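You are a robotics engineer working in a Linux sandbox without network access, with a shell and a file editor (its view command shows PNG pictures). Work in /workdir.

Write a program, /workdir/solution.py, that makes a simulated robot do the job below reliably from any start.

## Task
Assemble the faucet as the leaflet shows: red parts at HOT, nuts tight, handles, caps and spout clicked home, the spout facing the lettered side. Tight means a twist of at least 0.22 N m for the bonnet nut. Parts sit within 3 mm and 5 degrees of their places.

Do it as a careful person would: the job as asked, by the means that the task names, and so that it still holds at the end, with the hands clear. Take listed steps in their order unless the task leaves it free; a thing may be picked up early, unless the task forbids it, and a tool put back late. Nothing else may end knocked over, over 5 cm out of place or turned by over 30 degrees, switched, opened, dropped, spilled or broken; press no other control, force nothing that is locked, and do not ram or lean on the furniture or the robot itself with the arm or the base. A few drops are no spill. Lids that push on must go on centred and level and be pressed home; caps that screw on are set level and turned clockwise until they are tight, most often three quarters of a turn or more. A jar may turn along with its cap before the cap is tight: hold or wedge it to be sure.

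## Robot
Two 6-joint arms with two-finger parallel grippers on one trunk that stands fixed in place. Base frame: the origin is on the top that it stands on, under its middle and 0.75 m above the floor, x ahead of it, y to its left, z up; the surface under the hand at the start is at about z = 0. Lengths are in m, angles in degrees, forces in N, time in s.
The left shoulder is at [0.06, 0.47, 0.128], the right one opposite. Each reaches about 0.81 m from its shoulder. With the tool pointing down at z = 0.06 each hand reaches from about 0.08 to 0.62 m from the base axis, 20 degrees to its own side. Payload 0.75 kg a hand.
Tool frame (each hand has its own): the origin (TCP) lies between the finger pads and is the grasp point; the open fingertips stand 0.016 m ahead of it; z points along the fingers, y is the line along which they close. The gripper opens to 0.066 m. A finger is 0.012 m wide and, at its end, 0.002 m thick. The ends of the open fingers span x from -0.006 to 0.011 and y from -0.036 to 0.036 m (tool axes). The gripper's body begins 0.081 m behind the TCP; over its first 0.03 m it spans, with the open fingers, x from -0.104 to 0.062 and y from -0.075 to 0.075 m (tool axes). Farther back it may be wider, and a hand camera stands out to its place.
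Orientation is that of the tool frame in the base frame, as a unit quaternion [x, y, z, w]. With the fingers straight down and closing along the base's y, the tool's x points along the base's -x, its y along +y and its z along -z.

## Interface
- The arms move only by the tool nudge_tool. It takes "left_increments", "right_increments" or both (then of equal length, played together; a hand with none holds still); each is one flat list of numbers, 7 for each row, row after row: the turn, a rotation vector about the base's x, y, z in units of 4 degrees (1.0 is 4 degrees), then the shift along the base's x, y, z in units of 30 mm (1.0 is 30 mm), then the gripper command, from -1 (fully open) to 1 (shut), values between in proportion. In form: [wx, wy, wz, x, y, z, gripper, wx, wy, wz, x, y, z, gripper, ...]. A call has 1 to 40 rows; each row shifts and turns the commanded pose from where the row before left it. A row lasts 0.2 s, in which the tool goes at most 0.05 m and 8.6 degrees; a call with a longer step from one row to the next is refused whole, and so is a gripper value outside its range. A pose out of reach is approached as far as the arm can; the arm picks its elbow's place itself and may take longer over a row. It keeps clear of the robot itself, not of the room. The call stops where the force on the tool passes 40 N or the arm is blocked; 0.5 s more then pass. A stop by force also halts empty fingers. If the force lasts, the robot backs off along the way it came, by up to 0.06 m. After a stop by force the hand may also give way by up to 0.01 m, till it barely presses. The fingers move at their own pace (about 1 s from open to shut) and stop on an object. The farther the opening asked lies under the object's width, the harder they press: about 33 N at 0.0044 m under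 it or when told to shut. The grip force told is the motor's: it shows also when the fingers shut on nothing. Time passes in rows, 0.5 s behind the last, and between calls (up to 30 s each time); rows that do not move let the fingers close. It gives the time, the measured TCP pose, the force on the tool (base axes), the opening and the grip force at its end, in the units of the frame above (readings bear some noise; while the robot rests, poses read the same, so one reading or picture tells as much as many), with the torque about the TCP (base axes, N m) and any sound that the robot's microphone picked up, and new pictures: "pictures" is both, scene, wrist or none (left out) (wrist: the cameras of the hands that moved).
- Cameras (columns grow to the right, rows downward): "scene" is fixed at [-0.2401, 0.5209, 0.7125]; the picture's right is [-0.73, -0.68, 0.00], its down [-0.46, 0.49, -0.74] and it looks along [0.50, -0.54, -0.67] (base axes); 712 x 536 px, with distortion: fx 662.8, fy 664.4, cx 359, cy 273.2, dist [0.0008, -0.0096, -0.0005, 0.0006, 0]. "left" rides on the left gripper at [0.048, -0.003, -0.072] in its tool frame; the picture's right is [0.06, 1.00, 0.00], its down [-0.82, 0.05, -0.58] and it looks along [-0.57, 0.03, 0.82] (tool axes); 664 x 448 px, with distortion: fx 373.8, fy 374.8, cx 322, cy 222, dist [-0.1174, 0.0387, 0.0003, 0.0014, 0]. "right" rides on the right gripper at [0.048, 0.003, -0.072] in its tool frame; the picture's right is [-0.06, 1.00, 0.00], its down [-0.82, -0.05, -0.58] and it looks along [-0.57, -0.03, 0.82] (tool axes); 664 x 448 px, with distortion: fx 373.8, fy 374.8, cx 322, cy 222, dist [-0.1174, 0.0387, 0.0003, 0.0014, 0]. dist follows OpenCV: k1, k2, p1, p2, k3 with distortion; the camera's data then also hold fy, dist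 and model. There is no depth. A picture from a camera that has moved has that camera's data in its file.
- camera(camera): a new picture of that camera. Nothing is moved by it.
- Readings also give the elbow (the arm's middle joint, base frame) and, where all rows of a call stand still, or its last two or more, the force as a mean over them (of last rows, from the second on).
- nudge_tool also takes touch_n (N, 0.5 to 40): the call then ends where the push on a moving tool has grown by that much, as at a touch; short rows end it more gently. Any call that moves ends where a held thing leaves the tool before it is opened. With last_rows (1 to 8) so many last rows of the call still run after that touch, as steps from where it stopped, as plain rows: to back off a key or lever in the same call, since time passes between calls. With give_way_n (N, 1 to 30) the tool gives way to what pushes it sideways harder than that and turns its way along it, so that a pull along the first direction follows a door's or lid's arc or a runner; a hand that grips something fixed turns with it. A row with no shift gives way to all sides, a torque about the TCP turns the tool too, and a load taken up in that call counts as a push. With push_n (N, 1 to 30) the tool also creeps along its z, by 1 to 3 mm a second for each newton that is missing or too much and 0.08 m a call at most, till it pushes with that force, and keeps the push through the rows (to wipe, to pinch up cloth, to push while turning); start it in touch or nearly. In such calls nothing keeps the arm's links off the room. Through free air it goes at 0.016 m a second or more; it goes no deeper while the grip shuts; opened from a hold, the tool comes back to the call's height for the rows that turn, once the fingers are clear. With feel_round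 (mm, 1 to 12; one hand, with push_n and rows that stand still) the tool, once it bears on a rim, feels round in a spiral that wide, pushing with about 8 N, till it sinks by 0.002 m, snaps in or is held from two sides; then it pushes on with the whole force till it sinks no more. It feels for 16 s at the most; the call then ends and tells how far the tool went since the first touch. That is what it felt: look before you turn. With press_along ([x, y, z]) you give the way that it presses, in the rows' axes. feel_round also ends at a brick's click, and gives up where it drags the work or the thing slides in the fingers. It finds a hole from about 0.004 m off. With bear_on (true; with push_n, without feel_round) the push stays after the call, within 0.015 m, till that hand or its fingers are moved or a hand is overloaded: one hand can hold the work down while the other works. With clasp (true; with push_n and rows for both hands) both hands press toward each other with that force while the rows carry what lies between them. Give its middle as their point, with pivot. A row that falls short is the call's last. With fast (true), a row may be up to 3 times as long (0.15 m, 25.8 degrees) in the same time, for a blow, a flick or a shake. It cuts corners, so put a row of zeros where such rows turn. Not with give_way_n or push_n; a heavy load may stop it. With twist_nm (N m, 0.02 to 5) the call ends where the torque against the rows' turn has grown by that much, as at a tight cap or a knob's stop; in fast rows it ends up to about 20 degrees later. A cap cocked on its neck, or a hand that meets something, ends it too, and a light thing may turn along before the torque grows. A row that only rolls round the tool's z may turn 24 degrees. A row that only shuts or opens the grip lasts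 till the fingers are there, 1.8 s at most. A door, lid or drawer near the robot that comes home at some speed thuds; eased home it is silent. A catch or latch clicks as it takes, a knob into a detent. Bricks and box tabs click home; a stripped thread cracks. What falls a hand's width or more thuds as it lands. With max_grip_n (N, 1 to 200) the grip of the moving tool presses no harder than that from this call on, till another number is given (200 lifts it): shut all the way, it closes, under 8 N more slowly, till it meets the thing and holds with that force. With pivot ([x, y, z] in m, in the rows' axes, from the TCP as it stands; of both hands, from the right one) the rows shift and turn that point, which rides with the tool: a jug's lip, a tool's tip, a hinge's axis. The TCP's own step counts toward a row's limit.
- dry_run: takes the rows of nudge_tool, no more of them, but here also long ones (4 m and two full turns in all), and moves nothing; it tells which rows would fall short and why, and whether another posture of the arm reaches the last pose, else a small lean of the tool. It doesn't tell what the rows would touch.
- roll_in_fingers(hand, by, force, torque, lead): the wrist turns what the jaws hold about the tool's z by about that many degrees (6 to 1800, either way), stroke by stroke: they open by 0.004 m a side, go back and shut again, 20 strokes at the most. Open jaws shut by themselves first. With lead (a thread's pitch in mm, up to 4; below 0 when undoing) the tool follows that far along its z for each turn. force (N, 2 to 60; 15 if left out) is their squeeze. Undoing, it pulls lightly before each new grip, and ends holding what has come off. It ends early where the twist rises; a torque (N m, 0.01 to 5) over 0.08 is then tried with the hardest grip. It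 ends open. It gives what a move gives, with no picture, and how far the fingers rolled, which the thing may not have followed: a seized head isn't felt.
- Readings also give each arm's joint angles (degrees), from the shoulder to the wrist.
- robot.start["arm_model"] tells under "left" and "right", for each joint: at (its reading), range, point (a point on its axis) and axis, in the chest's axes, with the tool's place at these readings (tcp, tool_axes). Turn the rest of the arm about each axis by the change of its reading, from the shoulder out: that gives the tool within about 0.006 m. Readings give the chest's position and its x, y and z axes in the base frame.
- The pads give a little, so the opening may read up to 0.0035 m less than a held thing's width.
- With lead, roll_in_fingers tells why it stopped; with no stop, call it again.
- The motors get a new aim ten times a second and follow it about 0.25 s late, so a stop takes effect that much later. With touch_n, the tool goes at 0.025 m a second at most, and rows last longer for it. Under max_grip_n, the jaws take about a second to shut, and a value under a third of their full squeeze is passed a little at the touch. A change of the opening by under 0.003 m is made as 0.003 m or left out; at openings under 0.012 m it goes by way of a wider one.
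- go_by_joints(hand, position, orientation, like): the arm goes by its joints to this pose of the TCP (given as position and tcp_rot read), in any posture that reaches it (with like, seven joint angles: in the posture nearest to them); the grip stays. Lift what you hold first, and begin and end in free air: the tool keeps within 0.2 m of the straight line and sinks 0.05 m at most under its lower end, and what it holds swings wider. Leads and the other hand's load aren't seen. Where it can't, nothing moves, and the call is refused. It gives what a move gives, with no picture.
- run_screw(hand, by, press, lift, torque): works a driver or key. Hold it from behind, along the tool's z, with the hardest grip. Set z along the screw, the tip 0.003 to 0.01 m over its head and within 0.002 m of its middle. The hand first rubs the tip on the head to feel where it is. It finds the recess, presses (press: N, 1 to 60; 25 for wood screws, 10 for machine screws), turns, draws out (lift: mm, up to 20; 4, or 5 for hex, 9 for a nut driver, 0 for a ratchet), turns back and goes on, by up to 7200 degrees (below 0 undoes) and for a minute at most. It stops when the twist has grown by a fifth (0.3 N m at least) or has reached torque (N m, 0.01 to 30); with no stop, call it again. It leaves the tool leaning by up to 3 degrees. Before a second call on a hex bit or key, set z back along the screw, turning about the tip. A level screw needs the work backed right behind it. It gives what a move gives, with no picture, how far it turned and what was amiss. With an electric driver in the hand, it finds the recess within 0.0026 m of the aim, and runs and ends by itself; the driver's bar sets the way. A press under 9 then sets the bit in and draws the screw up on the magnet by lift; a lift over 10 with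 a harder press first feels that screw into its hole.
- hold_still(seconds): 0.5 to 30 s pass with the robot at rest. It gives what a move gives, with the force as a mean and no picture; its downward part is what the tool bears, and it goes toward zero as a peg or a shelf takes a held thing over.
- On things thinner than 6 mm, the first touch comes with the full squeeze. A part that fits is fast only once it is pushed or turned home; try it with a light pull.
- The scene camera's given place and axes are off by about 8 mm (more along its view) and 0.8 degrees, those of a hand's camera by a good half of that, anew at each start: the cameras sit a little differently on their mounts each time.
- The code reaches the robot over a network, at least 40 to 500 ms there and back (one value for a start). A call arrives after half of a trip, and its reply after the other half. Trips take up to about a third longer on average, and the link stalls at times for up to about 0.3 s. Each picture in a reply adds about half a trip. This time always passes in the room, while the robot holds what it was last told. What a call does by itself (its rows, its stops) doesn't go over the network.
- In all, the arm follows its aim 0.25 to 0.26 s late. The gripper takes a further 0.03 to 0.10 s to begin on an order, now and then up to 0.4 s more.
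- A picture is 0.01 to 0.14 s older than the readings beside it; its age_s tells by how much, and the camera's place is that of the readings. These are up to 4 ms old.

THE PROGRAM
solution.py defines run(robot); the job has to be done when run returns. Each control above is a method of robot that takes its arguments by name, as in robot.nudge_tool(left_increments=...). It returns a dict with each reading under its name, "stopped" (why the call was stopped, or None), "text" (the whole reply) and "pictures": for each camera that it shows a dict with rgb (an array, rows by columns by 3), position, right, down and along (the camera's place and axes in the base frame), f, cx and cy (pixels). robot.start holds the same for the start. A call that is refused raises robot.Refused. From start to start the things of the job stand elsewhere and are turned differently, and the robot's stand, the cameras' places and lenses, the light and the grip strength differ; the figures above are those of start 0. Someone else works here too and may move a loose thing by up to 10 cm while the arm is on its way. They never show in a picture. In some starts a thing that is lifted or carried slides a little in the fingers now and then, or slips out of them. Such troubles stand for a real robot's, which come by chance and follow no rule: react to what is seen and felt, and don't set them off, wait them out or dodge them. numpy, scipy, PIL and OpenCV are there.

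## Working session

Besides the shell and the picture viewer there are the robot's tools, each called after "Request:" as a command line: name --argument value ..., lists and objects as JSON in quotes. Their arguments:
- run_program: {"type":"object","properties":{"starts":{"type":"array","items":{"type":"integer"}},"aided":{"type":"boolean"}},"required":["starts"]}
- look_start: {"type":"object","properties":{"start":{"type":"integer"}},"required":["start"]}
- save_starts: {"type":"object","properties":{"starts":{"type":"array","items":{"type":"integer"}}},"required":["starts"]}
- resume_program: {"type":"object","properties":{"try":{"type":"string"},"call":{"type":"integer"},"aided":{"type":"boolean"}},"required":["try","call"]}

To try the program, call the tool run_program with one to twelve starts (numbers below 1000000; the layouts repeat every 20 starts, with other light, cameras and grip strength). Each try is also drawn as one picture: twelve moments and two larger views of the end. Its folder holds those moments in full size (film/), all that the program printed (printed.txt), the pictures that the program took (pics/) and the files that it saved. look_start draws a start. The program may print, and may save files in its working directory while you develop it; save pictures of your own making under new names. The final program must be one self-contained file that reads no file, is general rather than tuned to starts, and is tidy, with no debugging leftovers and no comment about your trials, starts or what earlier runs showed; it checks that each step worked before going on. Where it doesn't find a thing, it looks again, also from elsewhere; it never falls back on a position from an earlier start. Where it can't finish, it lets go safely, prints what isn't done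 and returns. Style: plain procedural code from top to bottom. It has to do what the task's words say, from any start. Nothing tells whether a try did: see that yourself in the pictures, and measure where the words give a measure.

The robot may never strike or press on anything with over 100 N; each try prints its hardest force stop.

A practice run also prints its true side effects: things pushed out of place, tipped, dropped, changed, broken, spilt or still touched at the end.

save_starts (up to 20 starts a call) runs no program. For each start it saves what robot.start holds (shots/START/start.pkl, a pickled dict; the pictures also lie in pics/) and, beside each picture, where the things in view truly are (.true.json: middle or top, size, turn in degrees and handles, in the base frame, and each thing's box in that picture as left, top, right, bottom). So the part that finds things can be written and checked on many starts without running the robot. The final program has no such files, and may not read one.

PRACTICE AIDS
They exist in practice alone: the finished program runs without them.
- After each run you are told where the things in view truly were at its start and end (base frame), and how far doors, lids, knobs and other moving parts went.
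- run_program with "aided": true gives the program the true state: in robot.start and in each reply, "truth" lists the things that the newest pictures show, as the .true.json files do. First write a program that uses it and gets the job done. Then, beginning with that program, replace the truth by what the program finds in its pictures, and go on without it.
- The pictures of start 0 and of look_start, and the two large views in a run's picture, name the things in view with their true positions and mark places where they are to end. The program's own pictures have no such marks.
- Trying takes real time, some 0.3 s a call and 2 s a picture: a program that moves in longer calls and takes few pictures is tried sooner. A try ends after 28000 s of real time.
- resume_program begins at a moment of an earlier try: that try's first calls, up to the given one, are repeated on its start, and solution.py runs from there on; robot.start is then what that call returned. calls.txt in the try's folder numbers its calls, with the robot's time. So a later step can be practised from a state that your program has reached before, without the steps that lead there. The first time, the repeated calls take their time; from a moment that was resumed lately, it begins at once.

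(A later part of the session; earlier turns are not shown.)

```bash
cd /workdir; cat src/60_find.py src/50_paths.py
```

```text
# ---------------------------------------------------------------- finding things on the table

BOARD = np.array([0.13, 0.12, 0.004])  # half sizes of a parts board
HOLDER = np.array([0.0895, 0.072, 0.0])  # where the spout stands on the trim board
MIDDLE = {"valve": 18, "nut": 8, "bell": 17, "sleeve": 12, "handle": 13, "cap": 6, "spout": 26}  # mm up each part's axis
USUAL = {"valve": 0.57, "nut": 0.68, "bell": 0.42, "sleeve": 0.45, "handle": 0.38, "cap": 0.72, "spout": 0.35}  # score of a true fit
SURE = {"valve": 0.35, "nut": 0.4, "bell": 0.35, "sleeve": 0.35, "handle": 0.3, "cap": 0.4, "spout": 0.3}  # least share of edges from near by
KIT = ([(kind, colour) for kind in ("valve", "cap") for colour in ("red", "blue")]
       + 2 * [("nut", None), ("bell", None), ("handle", None)] + [("sleeve", None), ("spout", None)])
COMPASS = [(np.cos(a), np.sin(a)) for a in np.arange(16) * np.pi / 8]
LEAFLET = (0.21, 0.277, 17.0)  # half width, length up its face, lean


def square_grid(reach, step):
    ticks = np.arange(-reach, reach + step / 2, step)
    return np.array([[x, y, 0.0] for x in ticks for y in ticks])


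def scan(views, outline, poses, offsets, gap):
    """Slide an outline, in each of its poses, over the views; gives (score, pose) pairs, the best first."""
    results = []
    for T in poses:
        total, count, size = np.zeros(len(offsets)), np.zeros(len(offsets)), 1
        for view in views:
            edges = carried(T, outline(apply(inverse(T), view.camera[:3, 3])))
            pixels, step = project(view, edges[:, None, :3] + offsets), gap * edge_pixels(view, edges)[1][:, None]
            across, along = (sample(view.lab, pixels + d) - sample(view.lab, pixels - d) for d in (step, step[..., ::-1] * [-1, 1]))
            colour, seen, size = edges[:, None, 9:], in_sight(view, pixels), len(edges)
            strength = np.where(colour.any(2), (across * colour).sum(2), np.linalg.norm(across, axis=2))
            total += (np.clip((strength - np.linalg.norm(along, axis=2)) / 8, 0, 1) * seen).sum(0)
            count += seen.sum(0)
        score = total / (count + 0.3 * size)
        results.append((score.max(), shifted(T, offsets[score.argmax()])))
    return sorted(results, key=lambda result: -result[0])


def find_outline(views, edges, guess, reach):
    """The pose of a large thing that stands within reach of the guess, and how well it fits."""
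    for turn, reach, step, gap in ((24, reach, 0.008, 5), (4, 0.012, 0.002, 2)):
        poses = [guess @ pose([0, 0, 0], spin(UP, yaw)) for yaw in np.linspace(-turn, turn, 13)]
        score, guess = scan(views, lambda eye: edges, poses, square_grid(reach, step), gap)[0]
    return score, guess


def find_scenery(views):
    """Place the two boards, the spout's holder and the leaflet."""
    x, y, z = BOARD
    corners = np.array([[x, y, 2 * z], [-x, y, 2 * z], [-x, -y, 2 * z], [x, -y, 2 * z]])
    rim = np.concatenate([line_edge(a, b, 12, unit((a + b) * [1, 1, 0]), (0, 0, 0.7))
                          for a, b in zip(corners, np.roll(corners, -1, 0))])
    boards = [find_outline([view for view in views if view.hand == hand], rim,
                           S.body @ pose([0.02, 0.3 * SIDE[hand], 0]), 0.1) for hand in HANDS]
    half, length, lean = LEAFLET
    face = pose([0, 0, 0], spin([0, 1, 0], lean))
    rim = [line_edge((0, -half, 0), (0, half, 0), 24, (0, 0, -1), (-0.4, 0, 0.6))]
    rim += [line_edge((0, side * half, 0), (0, side * half, 0.15), 12, (0, side, 0), (-0.4, 0, 0.6)) for side in (1, -1)]
    leaflet = find_outline(views, carried(face, np.concatenate(rim)), S.body @ pose([0.2, 0.02, 0]), 0.14)
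    S.boards = np.array([solid(T @ pose(z * UP), BOARD) for _, T in boards])
    S.holder = boards[1][1] @ pose(HOLDER)
    S.scenery = [solid(S.holder @ pose(0.015 * UP), [0.023, 0.023, 0.015]),
                 solid(leaflet[1] @ face @ pose([0.145, 0, length / 2]), [0.15, half + 0.003, length / 2 + 0.02])]
    return min(score for score, _ in boards + [leaflet])


def oddness(view):
    """How far each pixel stands out from its surroundings: as red, as blue, and in any way."""
    packed = np.clip(view.lab * [2, 1, 1] + [0, 128, 128], 0, 255).astype(np.uint8)
    around = (cv2.medianBlur(packed, 81) - np.float32([0, 128, 128])) / np.float32([2, 1, 1])
    a, b = view.lab[..., 1], view.lab[..., 2]
    maps = np.dstack([(a - 0.5 * np.abs(b) - 10) / 12, (-b - 6) / 10, (np.linalg.norm(view.lab - around, axis=2) - 6) / 14])
    return cv2.GaussianBlur(np.clip(maps, 0, 1).astype(np.float32), (0, 0), 2.0)


def sight_gap(view, point, solids):
    """How near the line of sight to a point comes to the solids."""
    return gaps(solids, np.c_[np.linspace(point, view.camera[:3, 3], 40)[3:], np.zeros(37)]).min()


def open_views(views, point, solids):
    """The views in which a point shows with nothing large in front of it, the nearest first."""
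    views = [view for view in views
             if in_sight(view, project(view, point + square_grid(0.008, 0.016))).all() and sight_gap(view, point, solids) > 0]
    views.sort(key=lambda view: np.linalg.norm(view.camera[:3, 3] - point))
    return [view for view in views if view.hand == views[0].hand][:4]


def table_points():
    """A grid of points at which a part's middle may be, on the table or on the body."""
    x, y = np.mgrid[0.02:0.66:0.004, -0.68:0.68:0.004]
    across, along, _ = np.abs(apply(inverse(S.body), np.dstack([x, y, 0 * x]))).transpose(2, 0, 1)
    return np.dstack([x, y, 0.018 + ((across < BLOCK[0]) & (along < BLOCK[1])) * np.where(across < 0.03, PLATE, BLOCK[2])])


def peaks(level, points, blur):
    """The points of the grid at which a level has its peaks, the highest first."""
    level = cv2.GaussianBlur(level, (0, 0), blur)
    tops = (level == cv2.dilate(level, np.ones((11, 11)))) & (level > 0.12)
    return list(points[tops][np.argsort(-level[tops])][:30])


def odd_places(views):
    """Places that stand out in the views, each with its colour and the views that show it, the strongest first."""
    points, solids = table_points(), obstacles(without=[part for part in S.parts if part.boss is None])
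    total, count = np.zeros(points.shape), np.zeros(points.shape[:2])
    for view in views:
        pixels = project(view, points)
        distance = np.linalg.norm(points - view.camera[:3, 3], axis=2)
        ahead = (points - view.camera[:3, 3]) @ view.camera[:3, 2] > 0.6 * distance
        weight = in_sight(view, pixels) * ahead * (0.35 / np.maximum(distance, 0.3)) ** 4
        view.odd = oddness(view)
        total += sample(view.odd, pixels) * weight[..., None]
        count += weight
    free = gaps(solids, np.c_[points.reshape(-1, 3), np.zeros(count.size)]).reshape(count.shape) > 0.004
    free &= np.hypot(points[..., 0] - S.arm["left"].points[1, 0], np.abs(points[..., 1]) - S.arm["left"].points[1, 1]) < 0.68
    places = [(colour, point, open_views(views, point, solids))
              for k, (colour, blur) in enumerate((("red", 1.2), ("blue", 1.2), (None, 3.0)))
              for point in peaks(total[..., k] / (count + 0.2) * free, points, blur)]
    return [place for place in places if place[2]]


def changed_places():
    """Places at which the fixed camera sees a change since the present step began, the plainest first."""
    view, points = scene_view(), table_points()
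    change = np.clip((np.linalg.norm(view.lab - S.before.lab, axis=2) - 5) / 12, 0, 1)
    pixels, arms = project(view, points), np.array(arm_solids("left") + arm_solids("right"))
    shot("change", SimpleNamespace(lab=np.dstack([change * 70 + 0.3 * view.lab[..., 0], view.lab[..., 1:]])))  #dev
    return [point for point in peaks(sample(change, pixels) * in_sight(view, pixels), points, 1.5) if sight_gap(view, point, arms) > 0.02]


def hull_points(kind, T):
    return np.concatenate([apply(T @ piece.pose, [[r * c, r * s, z] for r, z in piece.rz for c, s in COMPASS])
                           for piece in S.shapes[kind]])


def lowest(kind, T):
    return hull_points(kind, T)[:, 2].min()


def board_gap(points):
    """Level distance of points from the nearest board, below zero over one."""
    return gaps(S.boards * ([1] * 14 + [99, 1]), np.c_[points, np.zeros(len(points))])


def grounded(part):
    """The part's pose, with a small gap to the table or a board put down to the camera."""
    points = hull_points(part.kind, part.pose)
    gap = (points[:, 2] - 2 * BOARD[2] * (board_gap(points) < -0.002)).min()
    return shifted(part.pose, -gap * UP) if gap < 0.009 else part.pose


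def attitudes(kind, upright):
    """The ways in which a part may rest: upright, or else leaning, lying and upside down."""
    if kind == "spout":
        return [spin(UP, yaw) @ spin([1, 0, 0], roll) for yaw in range(0, 360, 10) for roll in (88, -88) if not upright]
    rolls = [spin(UP, yaw) for yaw in (range(0, 90, 15 if upright else 30) if kind == "handle" else [0])]
    tilts = [(0, 1)] if upright else [(20, 8), (40, 12), (90, 18), (160, 8), (180, 1)]
    return [spin(UP, yaw) @ spin([0, 1, 0], tilt) @ roll
            for tilt, count in tilts for yaw in np.arange(count) * 360 / count for roll in rolls]


def middle(part):
    return apply(part.pose, MIDDLE[part.kind] * MM * UP)


def overlap(view, part):
    """How much the part's place stands out and how plain its surroundings are, from 0 to 1."""
    edges = part_edges(part.kind, part.colour, apply(inverse(part.pose), view.camera[:3, 3]))
    if part.colour:
        edges = edges[(edges[:, 9:] == TINT[part.colour]).all(1)]
    hull = [cv2.convexHull(np.clip(project(view, apply(part.pose, edges[:, :3])), -2000, 2000).astype(np.int32))]
    inside = cv2.fillPoly(np.zeros_like(view.covered), hull, 1)
    around = cv2.polylines(inside.copy(), hull, True, 1, 30) - inside
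    odd, free = view.odd[..., ("red", "blue", None).index(part.colour)], view.covered == 0
    inner, outer = ((odd * mask)[free].sum() / (mask[free].sum() + 1.0) for mask in (inside, around))
    return np.sqrt(inner) * (1 - outer)


def resting(kind, point, upright):
    """Poses in which a part rests on the table with its middle over the point."""
    poses = [pose(point - R[:, 2] * MIDDLE[kind] * MM, R) for R in attitudes(kind, upright)]
    return [shifted(T, (point[2] - 0.014 - lowest(kind, T)) * UP) for T in poses]


def best_fit(kind, colour, poses, views, reaches):
    """The best of the fits from these poses; standing level and the right way up count as more likely."""
    fits = []
    for T in poses:
        part = new_part(kind, T, colour)
        part.share = fit_part(part, views, reaches, [0.01, 0.01, 0.004, 0.25, 0.25, 0.25])
        fits.append(part)
        axis = part.pose[:3, 2]
        if abs(axis[2]) > 0.75 and kind != "spout":
            centre, R = middle(part), swing(axis, np.sign(axis[2]) * UP) @ part.pose[:3, :3]
            level = new_part(kind, pose(centre - R[:, 2] * MIDDLE[kind] * MM, R), colour)
            level.share = fit_part(level, views, reaches[-3:], [0.01, 0.01, 0.004, 1e-3, 1e-3, 0.25])
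            level.evidence += (0.35 if kind == "cap" and axis[2] < 0 else 0.12) * abs(level.evidence)
            fits.append(level)
    return max(fits, key=lambda part: part.evidence * (0.7 if part.pose[2, 2] < -0.5 and kind == "sleeve" else 1))


def leading(ranked, count):
    """Of the ranked poses, the best few of each sort: upright, lying and upside down."""
    return [T for sort in (1, 0, -1) for T in [T for _, T in ranked if round(T[2, 2]) == sort][:count]]


def try_part(kind, colour, poses, views, reach):
    """The best fit of this kind of part within reach of any of the poses, with its score."""
    ranked = scan(views, lambda eye: part_edges(kind, colour, eye)[::2], poses, square_grid(reach, 0.003), 2)
    starts = leading(ranked, 4 if kind == "spout" else 2) + [T for _, T in ranked if abs(T[2, 2]) > 0.99][:2 * (len(poses) > 12)]
    part = best_fit(kind, colour, starts, views, (6, 4, 3, 3, 2))
    part.score = part.share * min(part.tried / 70, 1) * np.mean([overlap(view, part) for view in views]) / USUAL[kind]
    part.score *= 0.7 ** sum(other.kind == kind and np.linalg.norm(middle(other) - middle(part)) < 0.02
                             and angle(other.pose[:3, 2], part.pose[:3, 2]) < 35 for other in S.phantoms)
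    return part


def likelihood(part):
    """A fit's score, lowered where a part would seldom be found that way."""
    astray = board_gap([middle(part)])[0] > 0.03
    return part.score * (0.85 if astray else 1) * (0.85 if part.pose[2, 2] < 0.9 else 1)


def taken(point):
    """Whether a known part is at this point."""
    return any(gaps(np.array(part_solids(part)), np.array([[*point, 0.0]]))[0] < 0.006 for part in S.parts)


def missing():
    """Kind and colour of each part whose place is not known."""
    kit = list(KIT)
    for part in S.parts:
        kit.remove((part.kind, part.colour))
    return kit


def fits_at(places, ways):
    """Fits of the missing parts to the places, upright or not as the ways say, the likeliest first."""
    fits = []
    for colour, point, seen in [place for place in places if not taken(place[1])]:
        for kind, own in sorted(set(missing()), key=str):
            poses = [T for upright in ways if own == colour for T in resting(kind, point, upright)]
            if poses:
                fits.append(try_part(kind, colour, poses, seen, 0.027 if kind in ("bell", "spout") else 0.015))
    return sorted(fits, key=likelihood, reverse=True)


def standing_spout(views):
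    """The fit of the spout in its holder, if it is missing and these views show that place."""
    views = [view for view in views if view.hand == "right" and in_sight(view, project(view, S.holder[:3, 3] + 0.04 * UP))]
    poses = [S.holder @ pose(0.009 * UP, spin(UP, yaw) @ spin([0, 1, 0], 2)) for yaw in range(0, 360, 6)]
    return [try_part("spout", None, poses, views[-8:], 0.003)] if views and ("spout", None) in missing() else []


def adopt(fits, least):
    """Add the fits that score well enough to the known parts."""
    for part in sorted(fits, key=likelihood, reverse=True):
        if part.score > least and (part.kind, part.colour) in missing() and not taken(middle(part)):
            S.parts.append(part)


def find_parts(views):
    """Find the parts as they are laid out: first the coloured ones, then those that stand, then the rest."""
    places, fits = odd_places(views), standing_spout(views)
    for colours, ways, least in ((("red", "blue"), (True, False), 0.6), ((None,), (True,), 0.65), ((None,), (False,), 0.55)):
        fits += fits_at([place for place in places if place[0] in colours and not taken(place[1])][:20], ways)
        adopt(fits, least)


# ---------------------------------------------------------------- clearance and routes

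FINGER_BALLS = np.array([[-2, 1, 13, 3], [7, 1, 13, 3], [-3, 3, 4, 4], [3, 3, 4, 4], [9, 3, 4, 4], [-6, 6, -7, 7],
                         [11, 6, -7, 7], [-10, 11, -22, 10], [14, 11, -22, 10], [-13, 16, -40, 13],
                         [16, 16, -40, 13], [1, 16, -58, 18]]) * MM  # x, y beyond the pad, z, radius
PALM_BALLS = np.array([[x, y, -82, 19] for x in (-13, 9) for y in (-61, -37, -12, 12, 37, 61)]
                      + [[x, y, z, 21] for x, z in ((-97, -112), (-75, -118)) for y in (-9, 9)]
                      + [[50, 0, -78, 15], [-45, 0, -115, 24], [-12, 0, -112, 28], [0, 0, -150, 40],
                         [0, 0, -195, 38]]) * MM
ELBOW_OUT = 0.075  # how far an elbow may lean out beyond its shoulder, where a wall may be
KEEP_OUT = [(0, 0.78, (1, 0.1, 1)), (0, -0.78, (1, 0.1, 1)), (0.5, 0, (0.1, 1, 1)), (0.39, 0.6, (0.1, 0.14, 0.22)),
            (0.39, -0.6, (0.1, 0.14, 0.22))]  # walls and the far corners of the counter: x and y from the body, half sizes


def solid(T, half, corner=0.0):
    """A box with these half sizes whose upright corners are rounded."""
    return np.r_[T[:3, :3].ravel(), T[:3, 3], half, corner]


def rod(a, b, radius):
    a, b = np.asarray(a, float), np.asarray(b, float)
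    return solid(pose((a + b) / 2, swing(UP, b - a)), [radius, radius, np.linalg.norm(b - a) / 2], radius)


def gaps(solids, balls):
    """Distance of each ball from the nearest solid."""
    R, corner = solids[:, :9].reshape(-1, 3, 3), solids[:, 15]
    local = np.abs(balls[:, :3] @ R - solids[:, None, 9:12] @ R) - solids[:, None, 12:15]
    x, y, z = local[..., 0] + corner[:, None], local[..., 1] + corner[:, None], local[..., 2]
    flat = np.hypot(np.maximum(x, 0), np.maximum(y, 0)) + np.minimum(np.maximum(x, y), 0) - corner[:, None]
    return (np.hypot(np.maximum(flat, 0), np.maximum(z, 0)) + np.minimum(np.maximum(flat, z), 0)).min(0) - balls[:, 3]


def part_solids(part):
    solids = [rod(*apply(part.pose, np.outer([low, high], UP) * MM), radius * MM) for radius, low, high in STACKS[part.kind]]
    if part.kind == "spout":
        line = apply(part.pose, spout_line())
        solids += [rod(a, b, 11 * MM) for a, b in zip(line, line[1:])]
    return solids


def part_balls(kind):
    if kind == "spout":
        line = spout_line()
        return np.array([[*p, 0.015] for a, b in zip(line, line[1:]) for p in np.linspace(a, b, 5)])
    return np.array([[0, 0, (low + high) / 2, np.hypot(radius, (high - low) / 2)] for radius, low, high in STACKS[kind]]) * MM


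def arm_solids(hand):
    arm = S.arm[hand]
    T, joints, _ = forward(hand, arm.q + arm.error[:6])
    return [rod(joints[1], joints[2], 0.05), rod(joints[2], joints[4], 0.05),
            solid(T @ pose([-0.025, 0, -0.11]), [0.095, 0.08, 0.13], 0.04)]


def obstacles(hand=None, without=()):
    """Solids for all that stands on the table, and for the other arm if a hand is named."""
    solids = [solid(S.body @ pose(BLOCK[2] / 2 * UP), BLOCK * [1, 1, 0.5]),
              solid(S.body @ pose(PLATE / 2 * UP), [0.029, 0.132, PLATE / 2], 0.027),
              rod([0, 0, 0], [0, 0, 0.09], 0.05), rod([0, 0, 0], [0, 0, 0.6], 0.03)]
    solids += [rod(*apply(S.body, [mouth * [1, 1, 0], mouth]), 0.0145) for mouth in BOSS.values()]
    solids += [solid(pose(S.body[:3, 3] + [x, y, 0]), half) for x, y, half in KEEP_OUT]
    for name, arm in S.arm.items():
        foot = arm.points[0] * [1, 1, 0]
        solids.append(rod(foot, foot + 0.15 * UP, 0.108))
        if hand not in (None, name):
            solids += arm_solids(name)
    for part in S.parts:
        if part.hand is None and not any(part is other for other in without):
            solids += part_solids(part)
    return np.array(solids + S.scenery)


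def hand_balls(opening):
    fingers = FINGER_BALLS + [0, opening / 2, 0, 0]
    return np.r_[fingers, fingers * [1, -1, 1, 1], PALM_BALLS]


def moved_balls(T, balls):
    return np.c_[apply(T, balls[:, :3]), balls[:, 3]]


def clearance(hand, q, solids):
    """The least distance of the arm, and of what it holds, from the solids and the table."""
    arm = S.arm[hand]
    own = hand_balls(max(arm.width, 0.0))
    if arm.held is not None:
        own = np.r_[own, moved_balls(arm.grip, part_balls(arm.held.kind))]
    T, joints, _ = forward(hand, q + arm.error[:6])
    balls = np.r_[moved_balls(T, own), np.c_[np.linspace(joints[2], joints[4], 7), [0.045] * 7]]
    elbow = ELBOW_OUT + 0.02 - SIDE[hand] * (joints[2, 1] - joints[1, 1])
    return min(gaps(solids, balls).min(), (balls[:, 2] - balls[:, 3]).min() - 0.008, elbow)


def raised(hand, q, height, drift):
    """Joint readings with the tool lifted to this height and shifted by the drift, drawn in as far as the reach requires."""
    T = tool_pose(hand, q)
    if height < T[2, 3] + 0.01:
        return q
    T = shifted(T, [*drift, height - T[2, 3]])
    out = T[:3, 3] - 0.2 * T[:3, 2] - S.arm[hand].points[1]
    excess = np.hypot(*out[:2]) - np.sqrt(max(0.585 ** 2 - out[2] ** 2, 0.01))
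    high = posture(hand, shifted(T, -max(excess, 0.0) * unit(out * [1, 1, 0])))
    return q if high is None or np.abs(high - q).max() > np.pi / 2 else high


def ways(hand, goal, drifts):
    """Paths of joint readings to the goal, each higher than the one before."""
    start = S.arm[hand].q
    far = np.linalg.norm(tool_pose(hand)[:2, 3] - tool_pose(hand, goal)[:2, 3]) > 0.09
    for height in (0.0, 0.1, 0.14, 0.18, 0.22, 0.26, 0.3)[int(far):]:
        first, last = raised(hand, start, height, drifts[0]), raised(hand, goal, height, drifts[1])
        for stops in ([first, last], [first, rest_posture(hand), last])[:1 + (height > 0.25)]:
            legs = [swept(hand, a, b) + [b] for a, b in zip([start] + stops, stops + [goal]) if np.abs(a - b).max() > 1e-6]
            yield sum(legs, [])[:-1] or [goal]


def route(hand, goal):
    """A path to the goal that comes near things only at its ends; None if there is none."""
    solids, ends = obstacles(hand), (S.arm[hand].q, goal)
    rooms = np.array([clearance(hand, q, solids) for q in ends]) - 0.002
    points = np.array([tool_pose(hand, q)[:3, 3] for q in ends])
    for drifts in [np.zeros((2, 2)), *np.random.default_rng(0).uniform(-0.1, 0.1, (10, 2, 2))]:
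        passable = []
        for path in ways(hand, goal, drifts):
            room = np.array([clearance(hand, q, solids) for q in path])
            away = np.linalg.norm(np.array([tool_pose(hand, q)[None, :3, 3] for q in path]) - points, axis=2)
            lack = (np.minimum((rooms + 0.4 * away).min(1), 0.03) - room).max()
            if lack <= 0:
                return path
            if room.min() > min(*rooms, 0.006):
                passable.append((lack + 2e-4 * len(path), path))
        if passable:
            return min(passable, key=lambda way: way[0])[1]
    return None


def travel(hand, T):
    """Bring the tool to T through free air; an empty hand may come the last bit along its fingers."""
    for back in (0.0, 0.04, 0.02) if S.arm[hand].held is None else (0.0,):
        goal = posture(hand, backed(T, back))
        path = None if goal is None else route(hand, goal)
        if path is not None:
            play(hand, path)
            if back:
                glide(hand, T)
            return
    raise Trouble("the %s arm has no free way" % hand)


def rest_pose(hand):
    return pose([0.33, 0.35 * SIDE[hand], 0.3], facing(0))


def rest_posture(hand):
    return posture(hand, rest_pose(hand))


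def park(hand):
    if np.linalg.norm(tool_pose(hand)[:3, 3] - rest_pose(hand)[:3, 3]) > 0.04:
        travel(hand, rest_pose(hand))


def view_pose(hand, target, yaw, pitch, distance, off=20.0):
    """Tool pose from which the camera sees the target that far away, off degrees from the fingers' line."""
    R = facing(yaw, pitch)
    return pose(target - R @ (S.arm[hand].mount[:3, 3] + distance * spin([0, -1, 0], off)[:, 2]), R)


def free_posture(hand, T, solids, room=0.02):
    """Joint readings for T if the arm has that much room there, else None."""
    q = posture(hand, T)
    return q if q is not None and clearance(hand, q, solids) >= room else None


def look_at(hand, target, yaw, distance, pitch=0.0, turns=(0, 25, -25, 50, -50)):
    """A picture of the target from about this direction; None if the arm has no room for one."""
    solids = obstacles(hand)
    for turn in turns:
        for lean in (0, 10, -10, 20, -20, 30, -30, 40):
            T = view_pose(hand, target, yaw + turn, pitch + lean, distance)
            goal = free_posture(hand, T, solids, 0.015)
            if goal is not None and route(hand, goal) is not None:
                travel(hand, T)
                return look(hand)
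    return None


def scene_view():
    """A picture from the fixed camera, with both arms out of its way."""
    for hand in HANDS:
        park(hand)
    picture = S.robot.camera(camera="scene")["pictures"]["scene"]
    view = plain_view(picture, camera=pose(picture["position"], np.array([picture["right"], picture["down"], picture["along"]]).T))
    view.covered = np.pad(np.zeros(np.subtract(view.lab.shape[:2], 8)), 4, constant_values=255)
    return view
```

```bash
cd /workdir; cat src/65_plan.py src/70_grasp.py
```

```text
# ---------------------------------------------------------------- planning how to take a part and where to put it

PINCH = np.array([2.0, 0.0, 11.0]) * MM  # the point between the fingertips that meets the part's axis
HOLD = {"valve": (29.5, 13.4), "nut": (8.0, 37.4), "bell": (13.0, 47.0), "sleeve": (12.0, 40.4),
        "handle": (20.0, 20.4), "cap": (7.0, 20.5), "spout": (125.0, 16.0)}  # mm up the axis where it is held, its width there
SEAT = {"valve": 56.0, "nut": 65.0, "bell": 56.5, "sleeve": 56.5, "handle": 96.0, "cap": 118.5, "spout": 60.0}  # mm, of the foot
LEAN = {"valve": 30, "nut": 20, "bell": 30, "sleeve": 30, "handle": 20, "cap": 25, "spout": 56}  # of the tool at mounting
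TIPPED = {"valve": 10, "nut": 15, "bell": 10, "sleeve": 10, "handle": 5, "cap": 15, "spout": 0}  # degrees from which it still settles
REGRASP = 7.0  # the cost of putting a part down and taking it again


def turns(kind):
    """The turns about its axis that leave a part looking the same."""
    step = {"handle": 90, "spout": 360}.get(kind, 15)
    return np.array([pose([0, 0, 0], spin(UP, yaw)) for yaw in range(0, 360, step)])


def grasps(kind):
    """Tool poses in the part's frame; the grasps of one row hold it in the same way."""
    height = HOLD[kind][0]
    pitches = np.arange(-180, 180, 5)
    rises = 2 * (kind == "cap") * np.cos(np.radians(pitches)) + 2 * (kind == "valve") * np.abs(np.sin(np.radians(pitches)))
    holds = [(height + rise, 45 * (kind == "handle"), pitch) for rise, pitch in zip(rises, pitches)]
    if kind == "spout":
        holds = [(z, 0, pitch) for z in (height, 117) for pitch in range(-20, 21, 5)]
        holds += [(z, yaw, pitch) for z in (65, 85, 105) for yaw in range(0, 360, 15) for pitch in range(-90, 91, 10)]
    tools = np.array([pose(z * MM * UP, facing(yaw, pitch)) @ pose(-PINCH) for z, yaw, pitch in holds])
    if kind == "spout":  # its collar has to show in the hand's camera
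        collars = np.array([apply(inverse(T @ S.arm["right"].mount), 0.03 * UP) for T in tools])
        tools = tools[np.abs(collars[:, 1]) < 0.56 * collars[:, 2]]
    return turns(kind)[None] @ tools[:, None]


def standoff(kind):
    """How far the hand keeps off before a grasp, and lifts after it."""
    return 0.033 if kind == "spout" else 0.05


def opening_for(kind):
    return min(OPEN, (HOLD[kind][1] + 20) * MM)


def strain(hand, poses):
    """How awkward each tool pose is for the arm; infinite where it cannot take it."""
    q, possible, elbow, wrist = postures(hand, poses)
    shoulder = S.arm[hand].points[1]
    tilt = np.degrees(np.arccos(np.clip(-poses[:, 2, 2], -1, 1)))
    cost = (np.maximum(np.linalg.norm(wrist - shoulder, axis=1) - 0.47, 0) / 0.04) ** 2 + (tilt / 25) ** 2
    cost += (q[:, 3] / 1.2) ** 2 + (np.maximum(0.7 - q[:, 4], 0) / 0.2) ** 2 + (q[:, 5] / 2.4) ** 4
    cost += np.maximum(2 - np.minimum(q - LIMITS[:, 0], LIMITS[:, 1] - q).min(1) / 0.04, 0) ** 2
    return np.where(possible & (tilt < 57) & (SIDE[hand] * (elbow[:, 1] - shoulder[1]) < ELBOW_OUT), cost, np.inf), elbow, wrist


def grasp_costs(hand, part, T, tools):
    """The cost of each tool pose for taking or leaving the part when it is at T, with the ways there and away."""
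    flat = tools.reshape(-1, 4, 4)
    stops = [flat, flat @ pose(-standoff(part.kind) * UP), pose(standoff(part.kind) * UP) @ flat]
    cost = np.mean([strain(hand, poses)[0] for poses in stops], 0)
    for other, failed in S.spoilt:
        apart = (flat - failed)[:, :3] / [0.4, 0.4, 0.4, 0.03]
        cost += 4 * (other == hand) * np.exp(-(apart ** 2).sum((1, 2)))
    live = np.isfinite(cost)
    solids = obstacles(without=[part])
    if part.kind == "spout":
        line = apply(T, spout_line())
        solids = np.r_[solids, [rod(a, b, 9 * MM) for a, b in zip(line[2:], line[3:])], part_solids(new_part("spout", T))[:1]]
    solids = solids[[gaps(one[None], np.array([[*T[:3, 3], 0.0]]))[0] < 0.3 for one in solids]]
    own = hand_balls(opening_for(part.kind))
    own[-len(PALM_BALLS):, 3] += 0.005
    for poses in stops * bool(live.any()):
        elbow, wrist = strain(hand, poses[live])[1:]
        centres = np.concatenate([own[:, :3] @ poses[live, :3, :3].transpose(0, 2, 1) + poses[live, None, :3, 3],
                                  (0.7 * wrist + 0.3 * elbow)[:, None]], 1)
        balls = np.c_[centres.reshape(-1, 3), np.tile([*own[:, 3], 0.05], len(centres))]
        room = gaps(solids, balls).reshape(len(centres), -1).min(1)
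        floor = np.minimum(gaps(S.boards, balls), balls[:, 2] - balls[:, 3]).reshape(len(centres), -1).min(1)
        cost[live] += (np.maximum(0.012 - room, 0) / 0.006) ** 2 + (np.maximum(0.003 - floor, 0) / 0.002) ** 2
        cost[live] += np.where((room < 0.002) | (floor < -0.001), np.inf, 0)
    return cost.reshape(tools.shape[:-2])


def seat_pose(kind, boss):
    """Where a part belongs; the spout's arc points to the lettered side."""
    return S.body @ pose(BOSS[boss] * [1, 1, 0] + SEAT[kind] * MM * UP, spin(UP, 180))


def spots(part, count):
    """Level, free places that both arms reach, the best first and well apart."""
    x, y = np.mgrid[0.12:0.48:0.012, -0.36:0.36:0.012]
    points = np.c_[x.ravel(), y.ravel(), np.zeros(x.size)]
    foot = STACKS[part.kind][0][0] * MM + 0.008
    room = gaps(obstacles(without=[part]), np.c_[points + 0.02 * UP, np.full(x.size, foot)])
    edge = board_gap(points)
    points[:, 2] = 2 * BOARD[2] * (edge < 0)
    leans = np.array([pose(0.04 * UP, facing(yaw, pitch)) for yaw in range(-90, 91, 45) for pitch in (-25, -12, 0, 12, 25)])
    tools = (np.array([pose(point) for point in points])[:, None] @ leans).reshape(-1, 4, 4)
    costs = [np.minimum(strain(hand, tools)[0].reshape(len(points), -1).min(1), 15) for hand in HANDS]
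    cost = sum(costs) + (np.maximum(0.05 - room, 0) / 0.02) ** 2
    chosen = []
    for k in np.argsort(cost):
        if room[k] > 0.006 and abs(edge[k]) > foot and all(np.linalg.norm(points[k] - other) > 0.033 for other in chosen):
            chosen.append(points[k])
    return chosen[:count]


def roomy_spots(part, count):
    """Level places with room all round, where the part can lie and be taken from any side."""
    x, y = np.mgrid[0.15:0.45:0.02, -0.5:0.5:0.02]
    points = np.c_[x.ravel(), y.ravel(), np.zeros(x.size)]
    room = gaps(obstacles(without=[part]), np.c_[points + 0.02 * UP, np.zeros(x.size)])
    edge = board_gap(points)
    points[:, 2] = 2 * BOARD[2] * (edge < 0)
    span = np.hypot(points[:, 0] - 0.06, np.abs(points[:, 1]) - 0.47)
    cost = np.abs(span - 0.38) - 2 * np.minimum(room, 0.1) + 0.3 * np.linalg.norm(points - middle(part), axis=1)
    chosen = []
    for k in np.argsort(cost):
        if room[k] > 0.04 and abs(edge[k]) > 0.035 and all(np.linalg.norm(points[k] - other) > 0.06 for other in chosen):
            chosen.append(points[k])
    return chosen[:count]


def lying(part):
    """Poses in which the part could be laid on its side."""
    poses = []
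    for point in roomy_spots(part, 3):
        for yaw in range(0, 360, 45):
            R = spin(UP, yaw) @ spin([1, 0, 0], 90)
            T = pose(point - R[:, 2] * MIDDLE[part.kind] * MM, R)
            poses.append(shifted(T, (point[2] - lowest(part.kind, T)) * UP))
    return poses


def rests(part):
    """Poses in which the part could be put down on the way; the spout stands only in its boss."""
    toppled = part.pose[2, 2] < 0.7
    if part.kind == "spout":
        poses = [seat_pose("spout", "middle") @ pose([0, 0, 0], spin(UP, yaw)) for yaw in range(0, 360, 20)]
    else:
        poses = [pose(point, spin(UP, yaw)) for point in spots(part, 12) + roomy_spots(part, 3 * toppled)
                 for yaw in ((0, 30, 60) if part.kind == "handle" else (0,))]
    if part.pose[2, 2] < -0.7:
        poses += [pose(point + STACKS[part.kind][-1][2] * MM * UP, facing(0)) for point in roomy_spots(part, 3)]
    return poses + (lying(part) if toppled else [])


def tippings(kind):
    """The tilts at which a part may be let go on the table, each with its cost."""
    return [(tilt, (tilt / 7) ** 2) for tilt in range(-TIPPED[kind], TIPPED[kind] + 1, 5)]


def plan(part, boss):
    """The next move for a part: the hand, its grasp in the part's frame and where to put it (None: on the boss).

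    With no boss named, the part is only to be put where it has room."""
    tools = grasps(part.kind)
    upright = -tools[:, 0, 2, 2] > np.cos(np.radians(LEAN[part.kind] + 0.1))

    def costs(T):
        return np.array([grasp_costs(hand, part, T, T @ tools) for hand in HANDS])

    first = costs(grounded(part))
    if boss is None:
        last, stops = np.full(first.shape[:2], np.inf), [pose(point) for point in roomy_spots(part, 6)] + lying(part)
    else:
        last = np.where(upright, 2 * costs(seat_pose(part.kind, boss)).min(2), np.inf)
        stops = [] if (first.min(2) + last).min() < last.min() + REGRASP or np.isinf(first.min()) else rests(part)
    taking = np.array([costs(T).min(2) for T in stops] + [last])
    leaving = np.min([np.roll(taking, tilt // 5, 2) + cost for tilt, cost in tippings(part.kind)], 0)
    leaving[-1], ahead = last, np.r_[np.full(len(stops), np.inf), 0.0]
    for _ in range(3):
        ahead[:-1] = REGRASP + ((taking[:-1, None] + leaving[None]).min((2, 3)) + ahead).min(1)
    if boss is None:
        ahead[:-1] = [REGRASP * (T[2, 2] < 0.7) for T in stops]
    total = first.min(2) + leaving + ahead[:, None, None]
    stop, k, row = np.unravel_index(total.argmin(), total.shape)
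    if not np.isfinite(total.min()):
        return None
    return SimpleNamespace(part=part, hand=HANDS[k], grasp=tools[row, first[k, row].argmin()], stop=(stops + [None])[stop], cost=total.min())


# ---------------------------------------------------------------- taking parts and putting them down

def backed(T, distance):
    """Tool pose T drawn back along the fingers."""
    return T @ pose(-distance * UP)


def tool_yaw(T):
    return heading(np.cross(T[:3, 1], UP))


def other_hand(hand):
    return HANDS[1 - HANDS.index(hand)]


def name_of(part):
    return " ".join(filter(None, (part.colour, part.kind)))


def forget(part, doubted=False):
    """Strike a part from the known ones, so that it is looked for again; a doubted pose counts for less from then on."""
    S.parts = [other for other in S.parts if other is not part]
    S.phantoms += [part] * doubted
    S.last_seen = middle(part)


def untwisted(T, model):
    """T turned about its own axis as the model is."""
    return pose(T[:3, 3], swing(model[:3, 2], T[:3, 2]) @ model[:3, :3])


def alike(kind, T, model):
    """Of the poses in which the part looks as it does at T, the one turned most like the model."""
    if kind in ("handle", "spout"):
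        return max(T @ turns(kind), key=lambda other: other[:3, 0] @ model[:3, 0])
    return untwisted(T, model)


def refit(part, views):
    """Correct a loose part's pose from fresh views, or strike it from the known ones if it is not there."""
    poses = [part.pose, grounded(part)]
    if part.kind == "spout" or abs(part.pose[2, 2]) < 0.7:
        poses += [pose(middle(part), spin(UP, yaw)) @ pose(-middle(part)) @ part.pose for yaw in (-12, -8, -4, 4, 8, 12)]
    if part.kind != "spout" and (part.strayed or part.kind == "cap"):
        point = middle(part) * [1, 1, 0] + (lowest(part.kind, part.pose) + 0.014) * UP
        poses += resting(part.kind, point, True) + resting(part.kind, point, False)[0 if part.strayed else -1:]
    ranked = scan(views, lambda eye: part_edges(part.kind, part.colour, eye), poses, square_grid(0.012, 0.002), 4)
    found = best_fit(part.kind, part.colour, leading(ranked, 3), views, (14, 9, 6, 4, 3, 3))
    latest = fit_part(found, views[-1:], (5, 3, 3), [3 * MM, 3 * MM, 1 * MM, 1e-3, 1e-3, 0.03 if part.kind == "handle" else 1e-3])
    say("refit", name_of(part), round(found.share, 2), round(latest, 2), dpose(part.pose, found.pose), "tilt", round(angle(found.pose[:3, 2], UP)), pose_truth(found))  #dev
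    for view in views: shot("refit", view, [outline(view, part.kind, part.colour, found.pose)])  #dev
    if found.share < SURE[part.kind] or latest < 0.6 * SURE[part.kind]:
        forget(part, doubted=True)
        raise Trouble("the %s is not where it was" % name_of(part))
    part.pose = alike(part.kind, found.pose, part.pose)


def spans(hand, kind):
    """Whether the shut fingers stand as far apart as this kind of part is wide; a valve has two widths."""
    return -5 < S.arm[hand].width / MM - HOLD[kind][1] < (8 if kind == "valve" else 5)


def see_held(hand, view):
    """Measure how the held part sits in the fingers; it may have slid down the pads or swung between them."""
    arm = S.arm[hand]
    kind, colour = arm.held.kind, arm.held.colour
    plumb = pose(PINCH, swing(UP, -view.tool[2, :3] * [1, 0, 1]))
    inner, before = SimpleNamespace(**vars(view)), inverse(plumb) @ arm.first_grip
    inner.camera, hinge = inverse(plumb) @ camera_mount(hand), inverse(before)[:3, 3]
    firm = new_part(kind, before, colour)
    firm.share = fit_part(firm, [inner], (12, 8, 5, 3, 3), [2 * MM, 0.3 * MM, 0.7 * MM, 0.02, 0.03, 0.05], hinge)
    firm.evidence += 0.2 * abs(firm.evidence) + 6
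    poses = [pose([0, 0, slide * MM], spin([0, 1, 0], tilt)) @ before
             for slide in (-3, 0, 3, 6, 9) for tilt in (-36, -24, -12, -6, 0, 6, 12, 24, 36)]
    fits = [firm]
    for _, T in scan([inner], lambda eye: part_edges(kind, colour, eye), poses, np.outer(np.arange(-2, 3), [1.2 * MM, 0, 0]), 4)[:4]:
        fit = new_part(kind, T, colour)
        fit.share = fit_part(fit, [inner], (12, 8, 5, 3, 3), [1.2 * MM, 0.3 * MM, 3 * MM, 0.02, 0.15, 0.1], hinge)
        ahead, _, down, _, swung, _ = np.abs(difference(before @ pose(hinge), fit.pose @ pose(hinge)))
        fit.evidence -= 1.5 * (ahead / MM) ** 2 + down / MM + 11 * swung
        fits.append(fit)
    best = max(fits, key=lambda fit: fit.evidence)
    say("held", round(best.share, 2), "firm" if best is firm else "LOOSE", dpose(before @ pose(hinge), best.pose @ pose(hinge)), [round(f.evidence) for f in fits], ft(hand), held_truth(hand, plumb @ best.pose))  #dev
    shot("held", view, [outline(view, kind, colour, view.tool @ plumb @ best.pose)])  #dev
    if not spans(hand, kind) or best.share < 0.6 * SURE[kind]:
        raise Trouble("the %s does not sit right in the fingers" % name_of(arm.held))
    arm.grip = plumb @ best.pose
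    if best is not firm:
        arm.first_grip = arm.grip


def approach(part, move, leeway):
    """Bring the open hand before the part and see it from there; whether the planned grasp still suits."""
    hand, T = move.hand, grounded(part) @ move.grasp
    S.attempt = [(hand, T)]
    park(other_hand(hand))
    S.arm[hand].opening = opening_for(part.kind)
    views = [look_at(hand, apply(T, PINCH), tool_yaw(T), 0.2 + 0.08 * (part.kind == "spout"), turns=(70, -70, 45, -45, 100, -100))]
    travel(hand, backed(T, standoff(part.kind)))
    refit(part, [view for view in views if view is not None] + [look(hand)])
    change = difference(T, part.pose @ move.grasp)
    return np.linalg.norm(change[:3]) < 0.01 * leeway and np.linalg.norm(change[3:]) < np.radians(8) * leeway


def close_on(part, move):
    """Bring the fingers round the part and shut them on it."""
    hand, T = move.hand, part.pose @ move.grasp
    glide(hand, backed(T, 0.025))
    settle(hand, backed(T, 0.025), 1.5 * MM, 4 * MM)
    glide(hand, backed(T, 0.002), 0.008)
    settle(hand, T, 1 * MM, 1 * MM, tries=6)
    say("at grasp", err(hand, T), ft(hand))  #dev
    if np.linalg.norm(tool_pose(hand)[:3, 3] - T[:3, 3]) > 0.004:
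        raise Trouble("the fingers do not get round the %s" % name_of(part))
    set_fingers(hand, 0)
    say("shut", err(hand, T), ft(hand))  #dev
    if not spans(hand, part.kind):
        set_fingers(hand, opening_for(part.kind))
        forget(part, doubted=True)
        raise Trouble("the fingers missed the %s" % name_of(part))


def take(part, move):
    """Take hold of the part, lift it and see how it sits."""
    hand, arm = move.hand, S.arm[move.hand]
    close_on(part, move)
    grip = inverse(tool_pose(hand)) @ part.pose
    R = swing(grip[:3, 2], grip[:3, 2] * [1, 0, 1]) @ grip[:3, :3]
    centre = apply(move.grasp, PINCH)
    arm.grip = arm.first_grip = pose(apply(grip, centre) * [1, 0, 1] - R @ centre, R)
    arm.held, part.hand, part.boss = part, hand, None
    glide(hand, shifted(part.pose @ move.grasp, standoff(part.kind) * UP))
    see_held(hand, look(hand))


def draw_back(hand):
    """Draw the hand a little way off: an empty one along its fingers, a laden one upward."""
    T = tool_pose(hand)
    goals = [backed(T, 0.045), shifted(T, 0.045 * UP), backed(T, 0.025), shifted(T, 0.025 * UP)]
    for goal in goals if S.arm[hand].held is None else goals[1::2]:
        if posture(hand, goal) is not None:
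            glide(hand, goal)
            return


def let_go(hand):
    """Open the fingers where they are and draw them back."""
    arm = S.arm[hand]
    part, arm.held = arm.held, None
    part.pose = tool_pose(hand) @ arm.grip
    relax(hand, [0.0 if part.clicked else 0.6])
    set_fingers(hand, max(opening_for(part.kind), min(OPEN, arm.width + 0.012)))
    part.hand = None
    draw_back(hand)


def best_turn(hand, places, tilts=((0, 0.0),)):
    """Of these places, the poses that look like them and their tilts, the one in which the arm best leaves its part."""
    arm = S.arm[hand]
    rocks = np.array([pose(PINCH, spin([0, 1, 0], tilt)) @ pose(-PINCH) for tilt, _ in tilts])
    tools = np.array([(T @ turns(arm.held.kind) @ inverse(arm.grip))[:, None] @ rocks for T in places])
    costs = np.array([grasp_costs(hand, arm.held, T, poses) for T, poses in zip(places, tools)]) + [cost for _, cost in tilts]
    if not np.isfinite(costs.min()):
        raise Trouble("the %s arm cannot place the %s as it holds it" % (hand, name_of(arm.held)))
    S.attempt = [(hand, tools[np.unravel_index(costs.argmin(), costs.shape)])]
    return S.attempt[0][1] @ arm.grip


def set_down(hand, place, margin):
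    """Lower the held part onto the table from this far above its place, and let go."""
    arm = S.arm[hand]
    T = place @ inverse(arm.grip)
    travel(hand, shifted(T, standoff(arm.held.kind) * UP))
    glide(hand, shifted(T, margin * UP))
    settle(hand, shifted(T, margin * UP), 2 * MM, 3 * MM)
    glide(hand, shifted(T, -0.01 * UP), 0.003, contact=True, touch_n=4)
    say("down", err(hand, T), ft(hand))  #dev
    let_go(hand)


def put_down(hand, place):
    """Carry the held part to a place on the table and set it down there."""
    arm = S.arm[hand]
    part, tilts = arm.held, tippings(arm.held.kind)
    travel(hand, shifted(best_turn(hand, [place], tilts) @ inverse(arm.grip), standoff(part.kind) * UP))
    see_held(hand, look(hand))
    set_down(hand, best_turn(hand, [place], tilts), 0.011)
    part.pose = place
```

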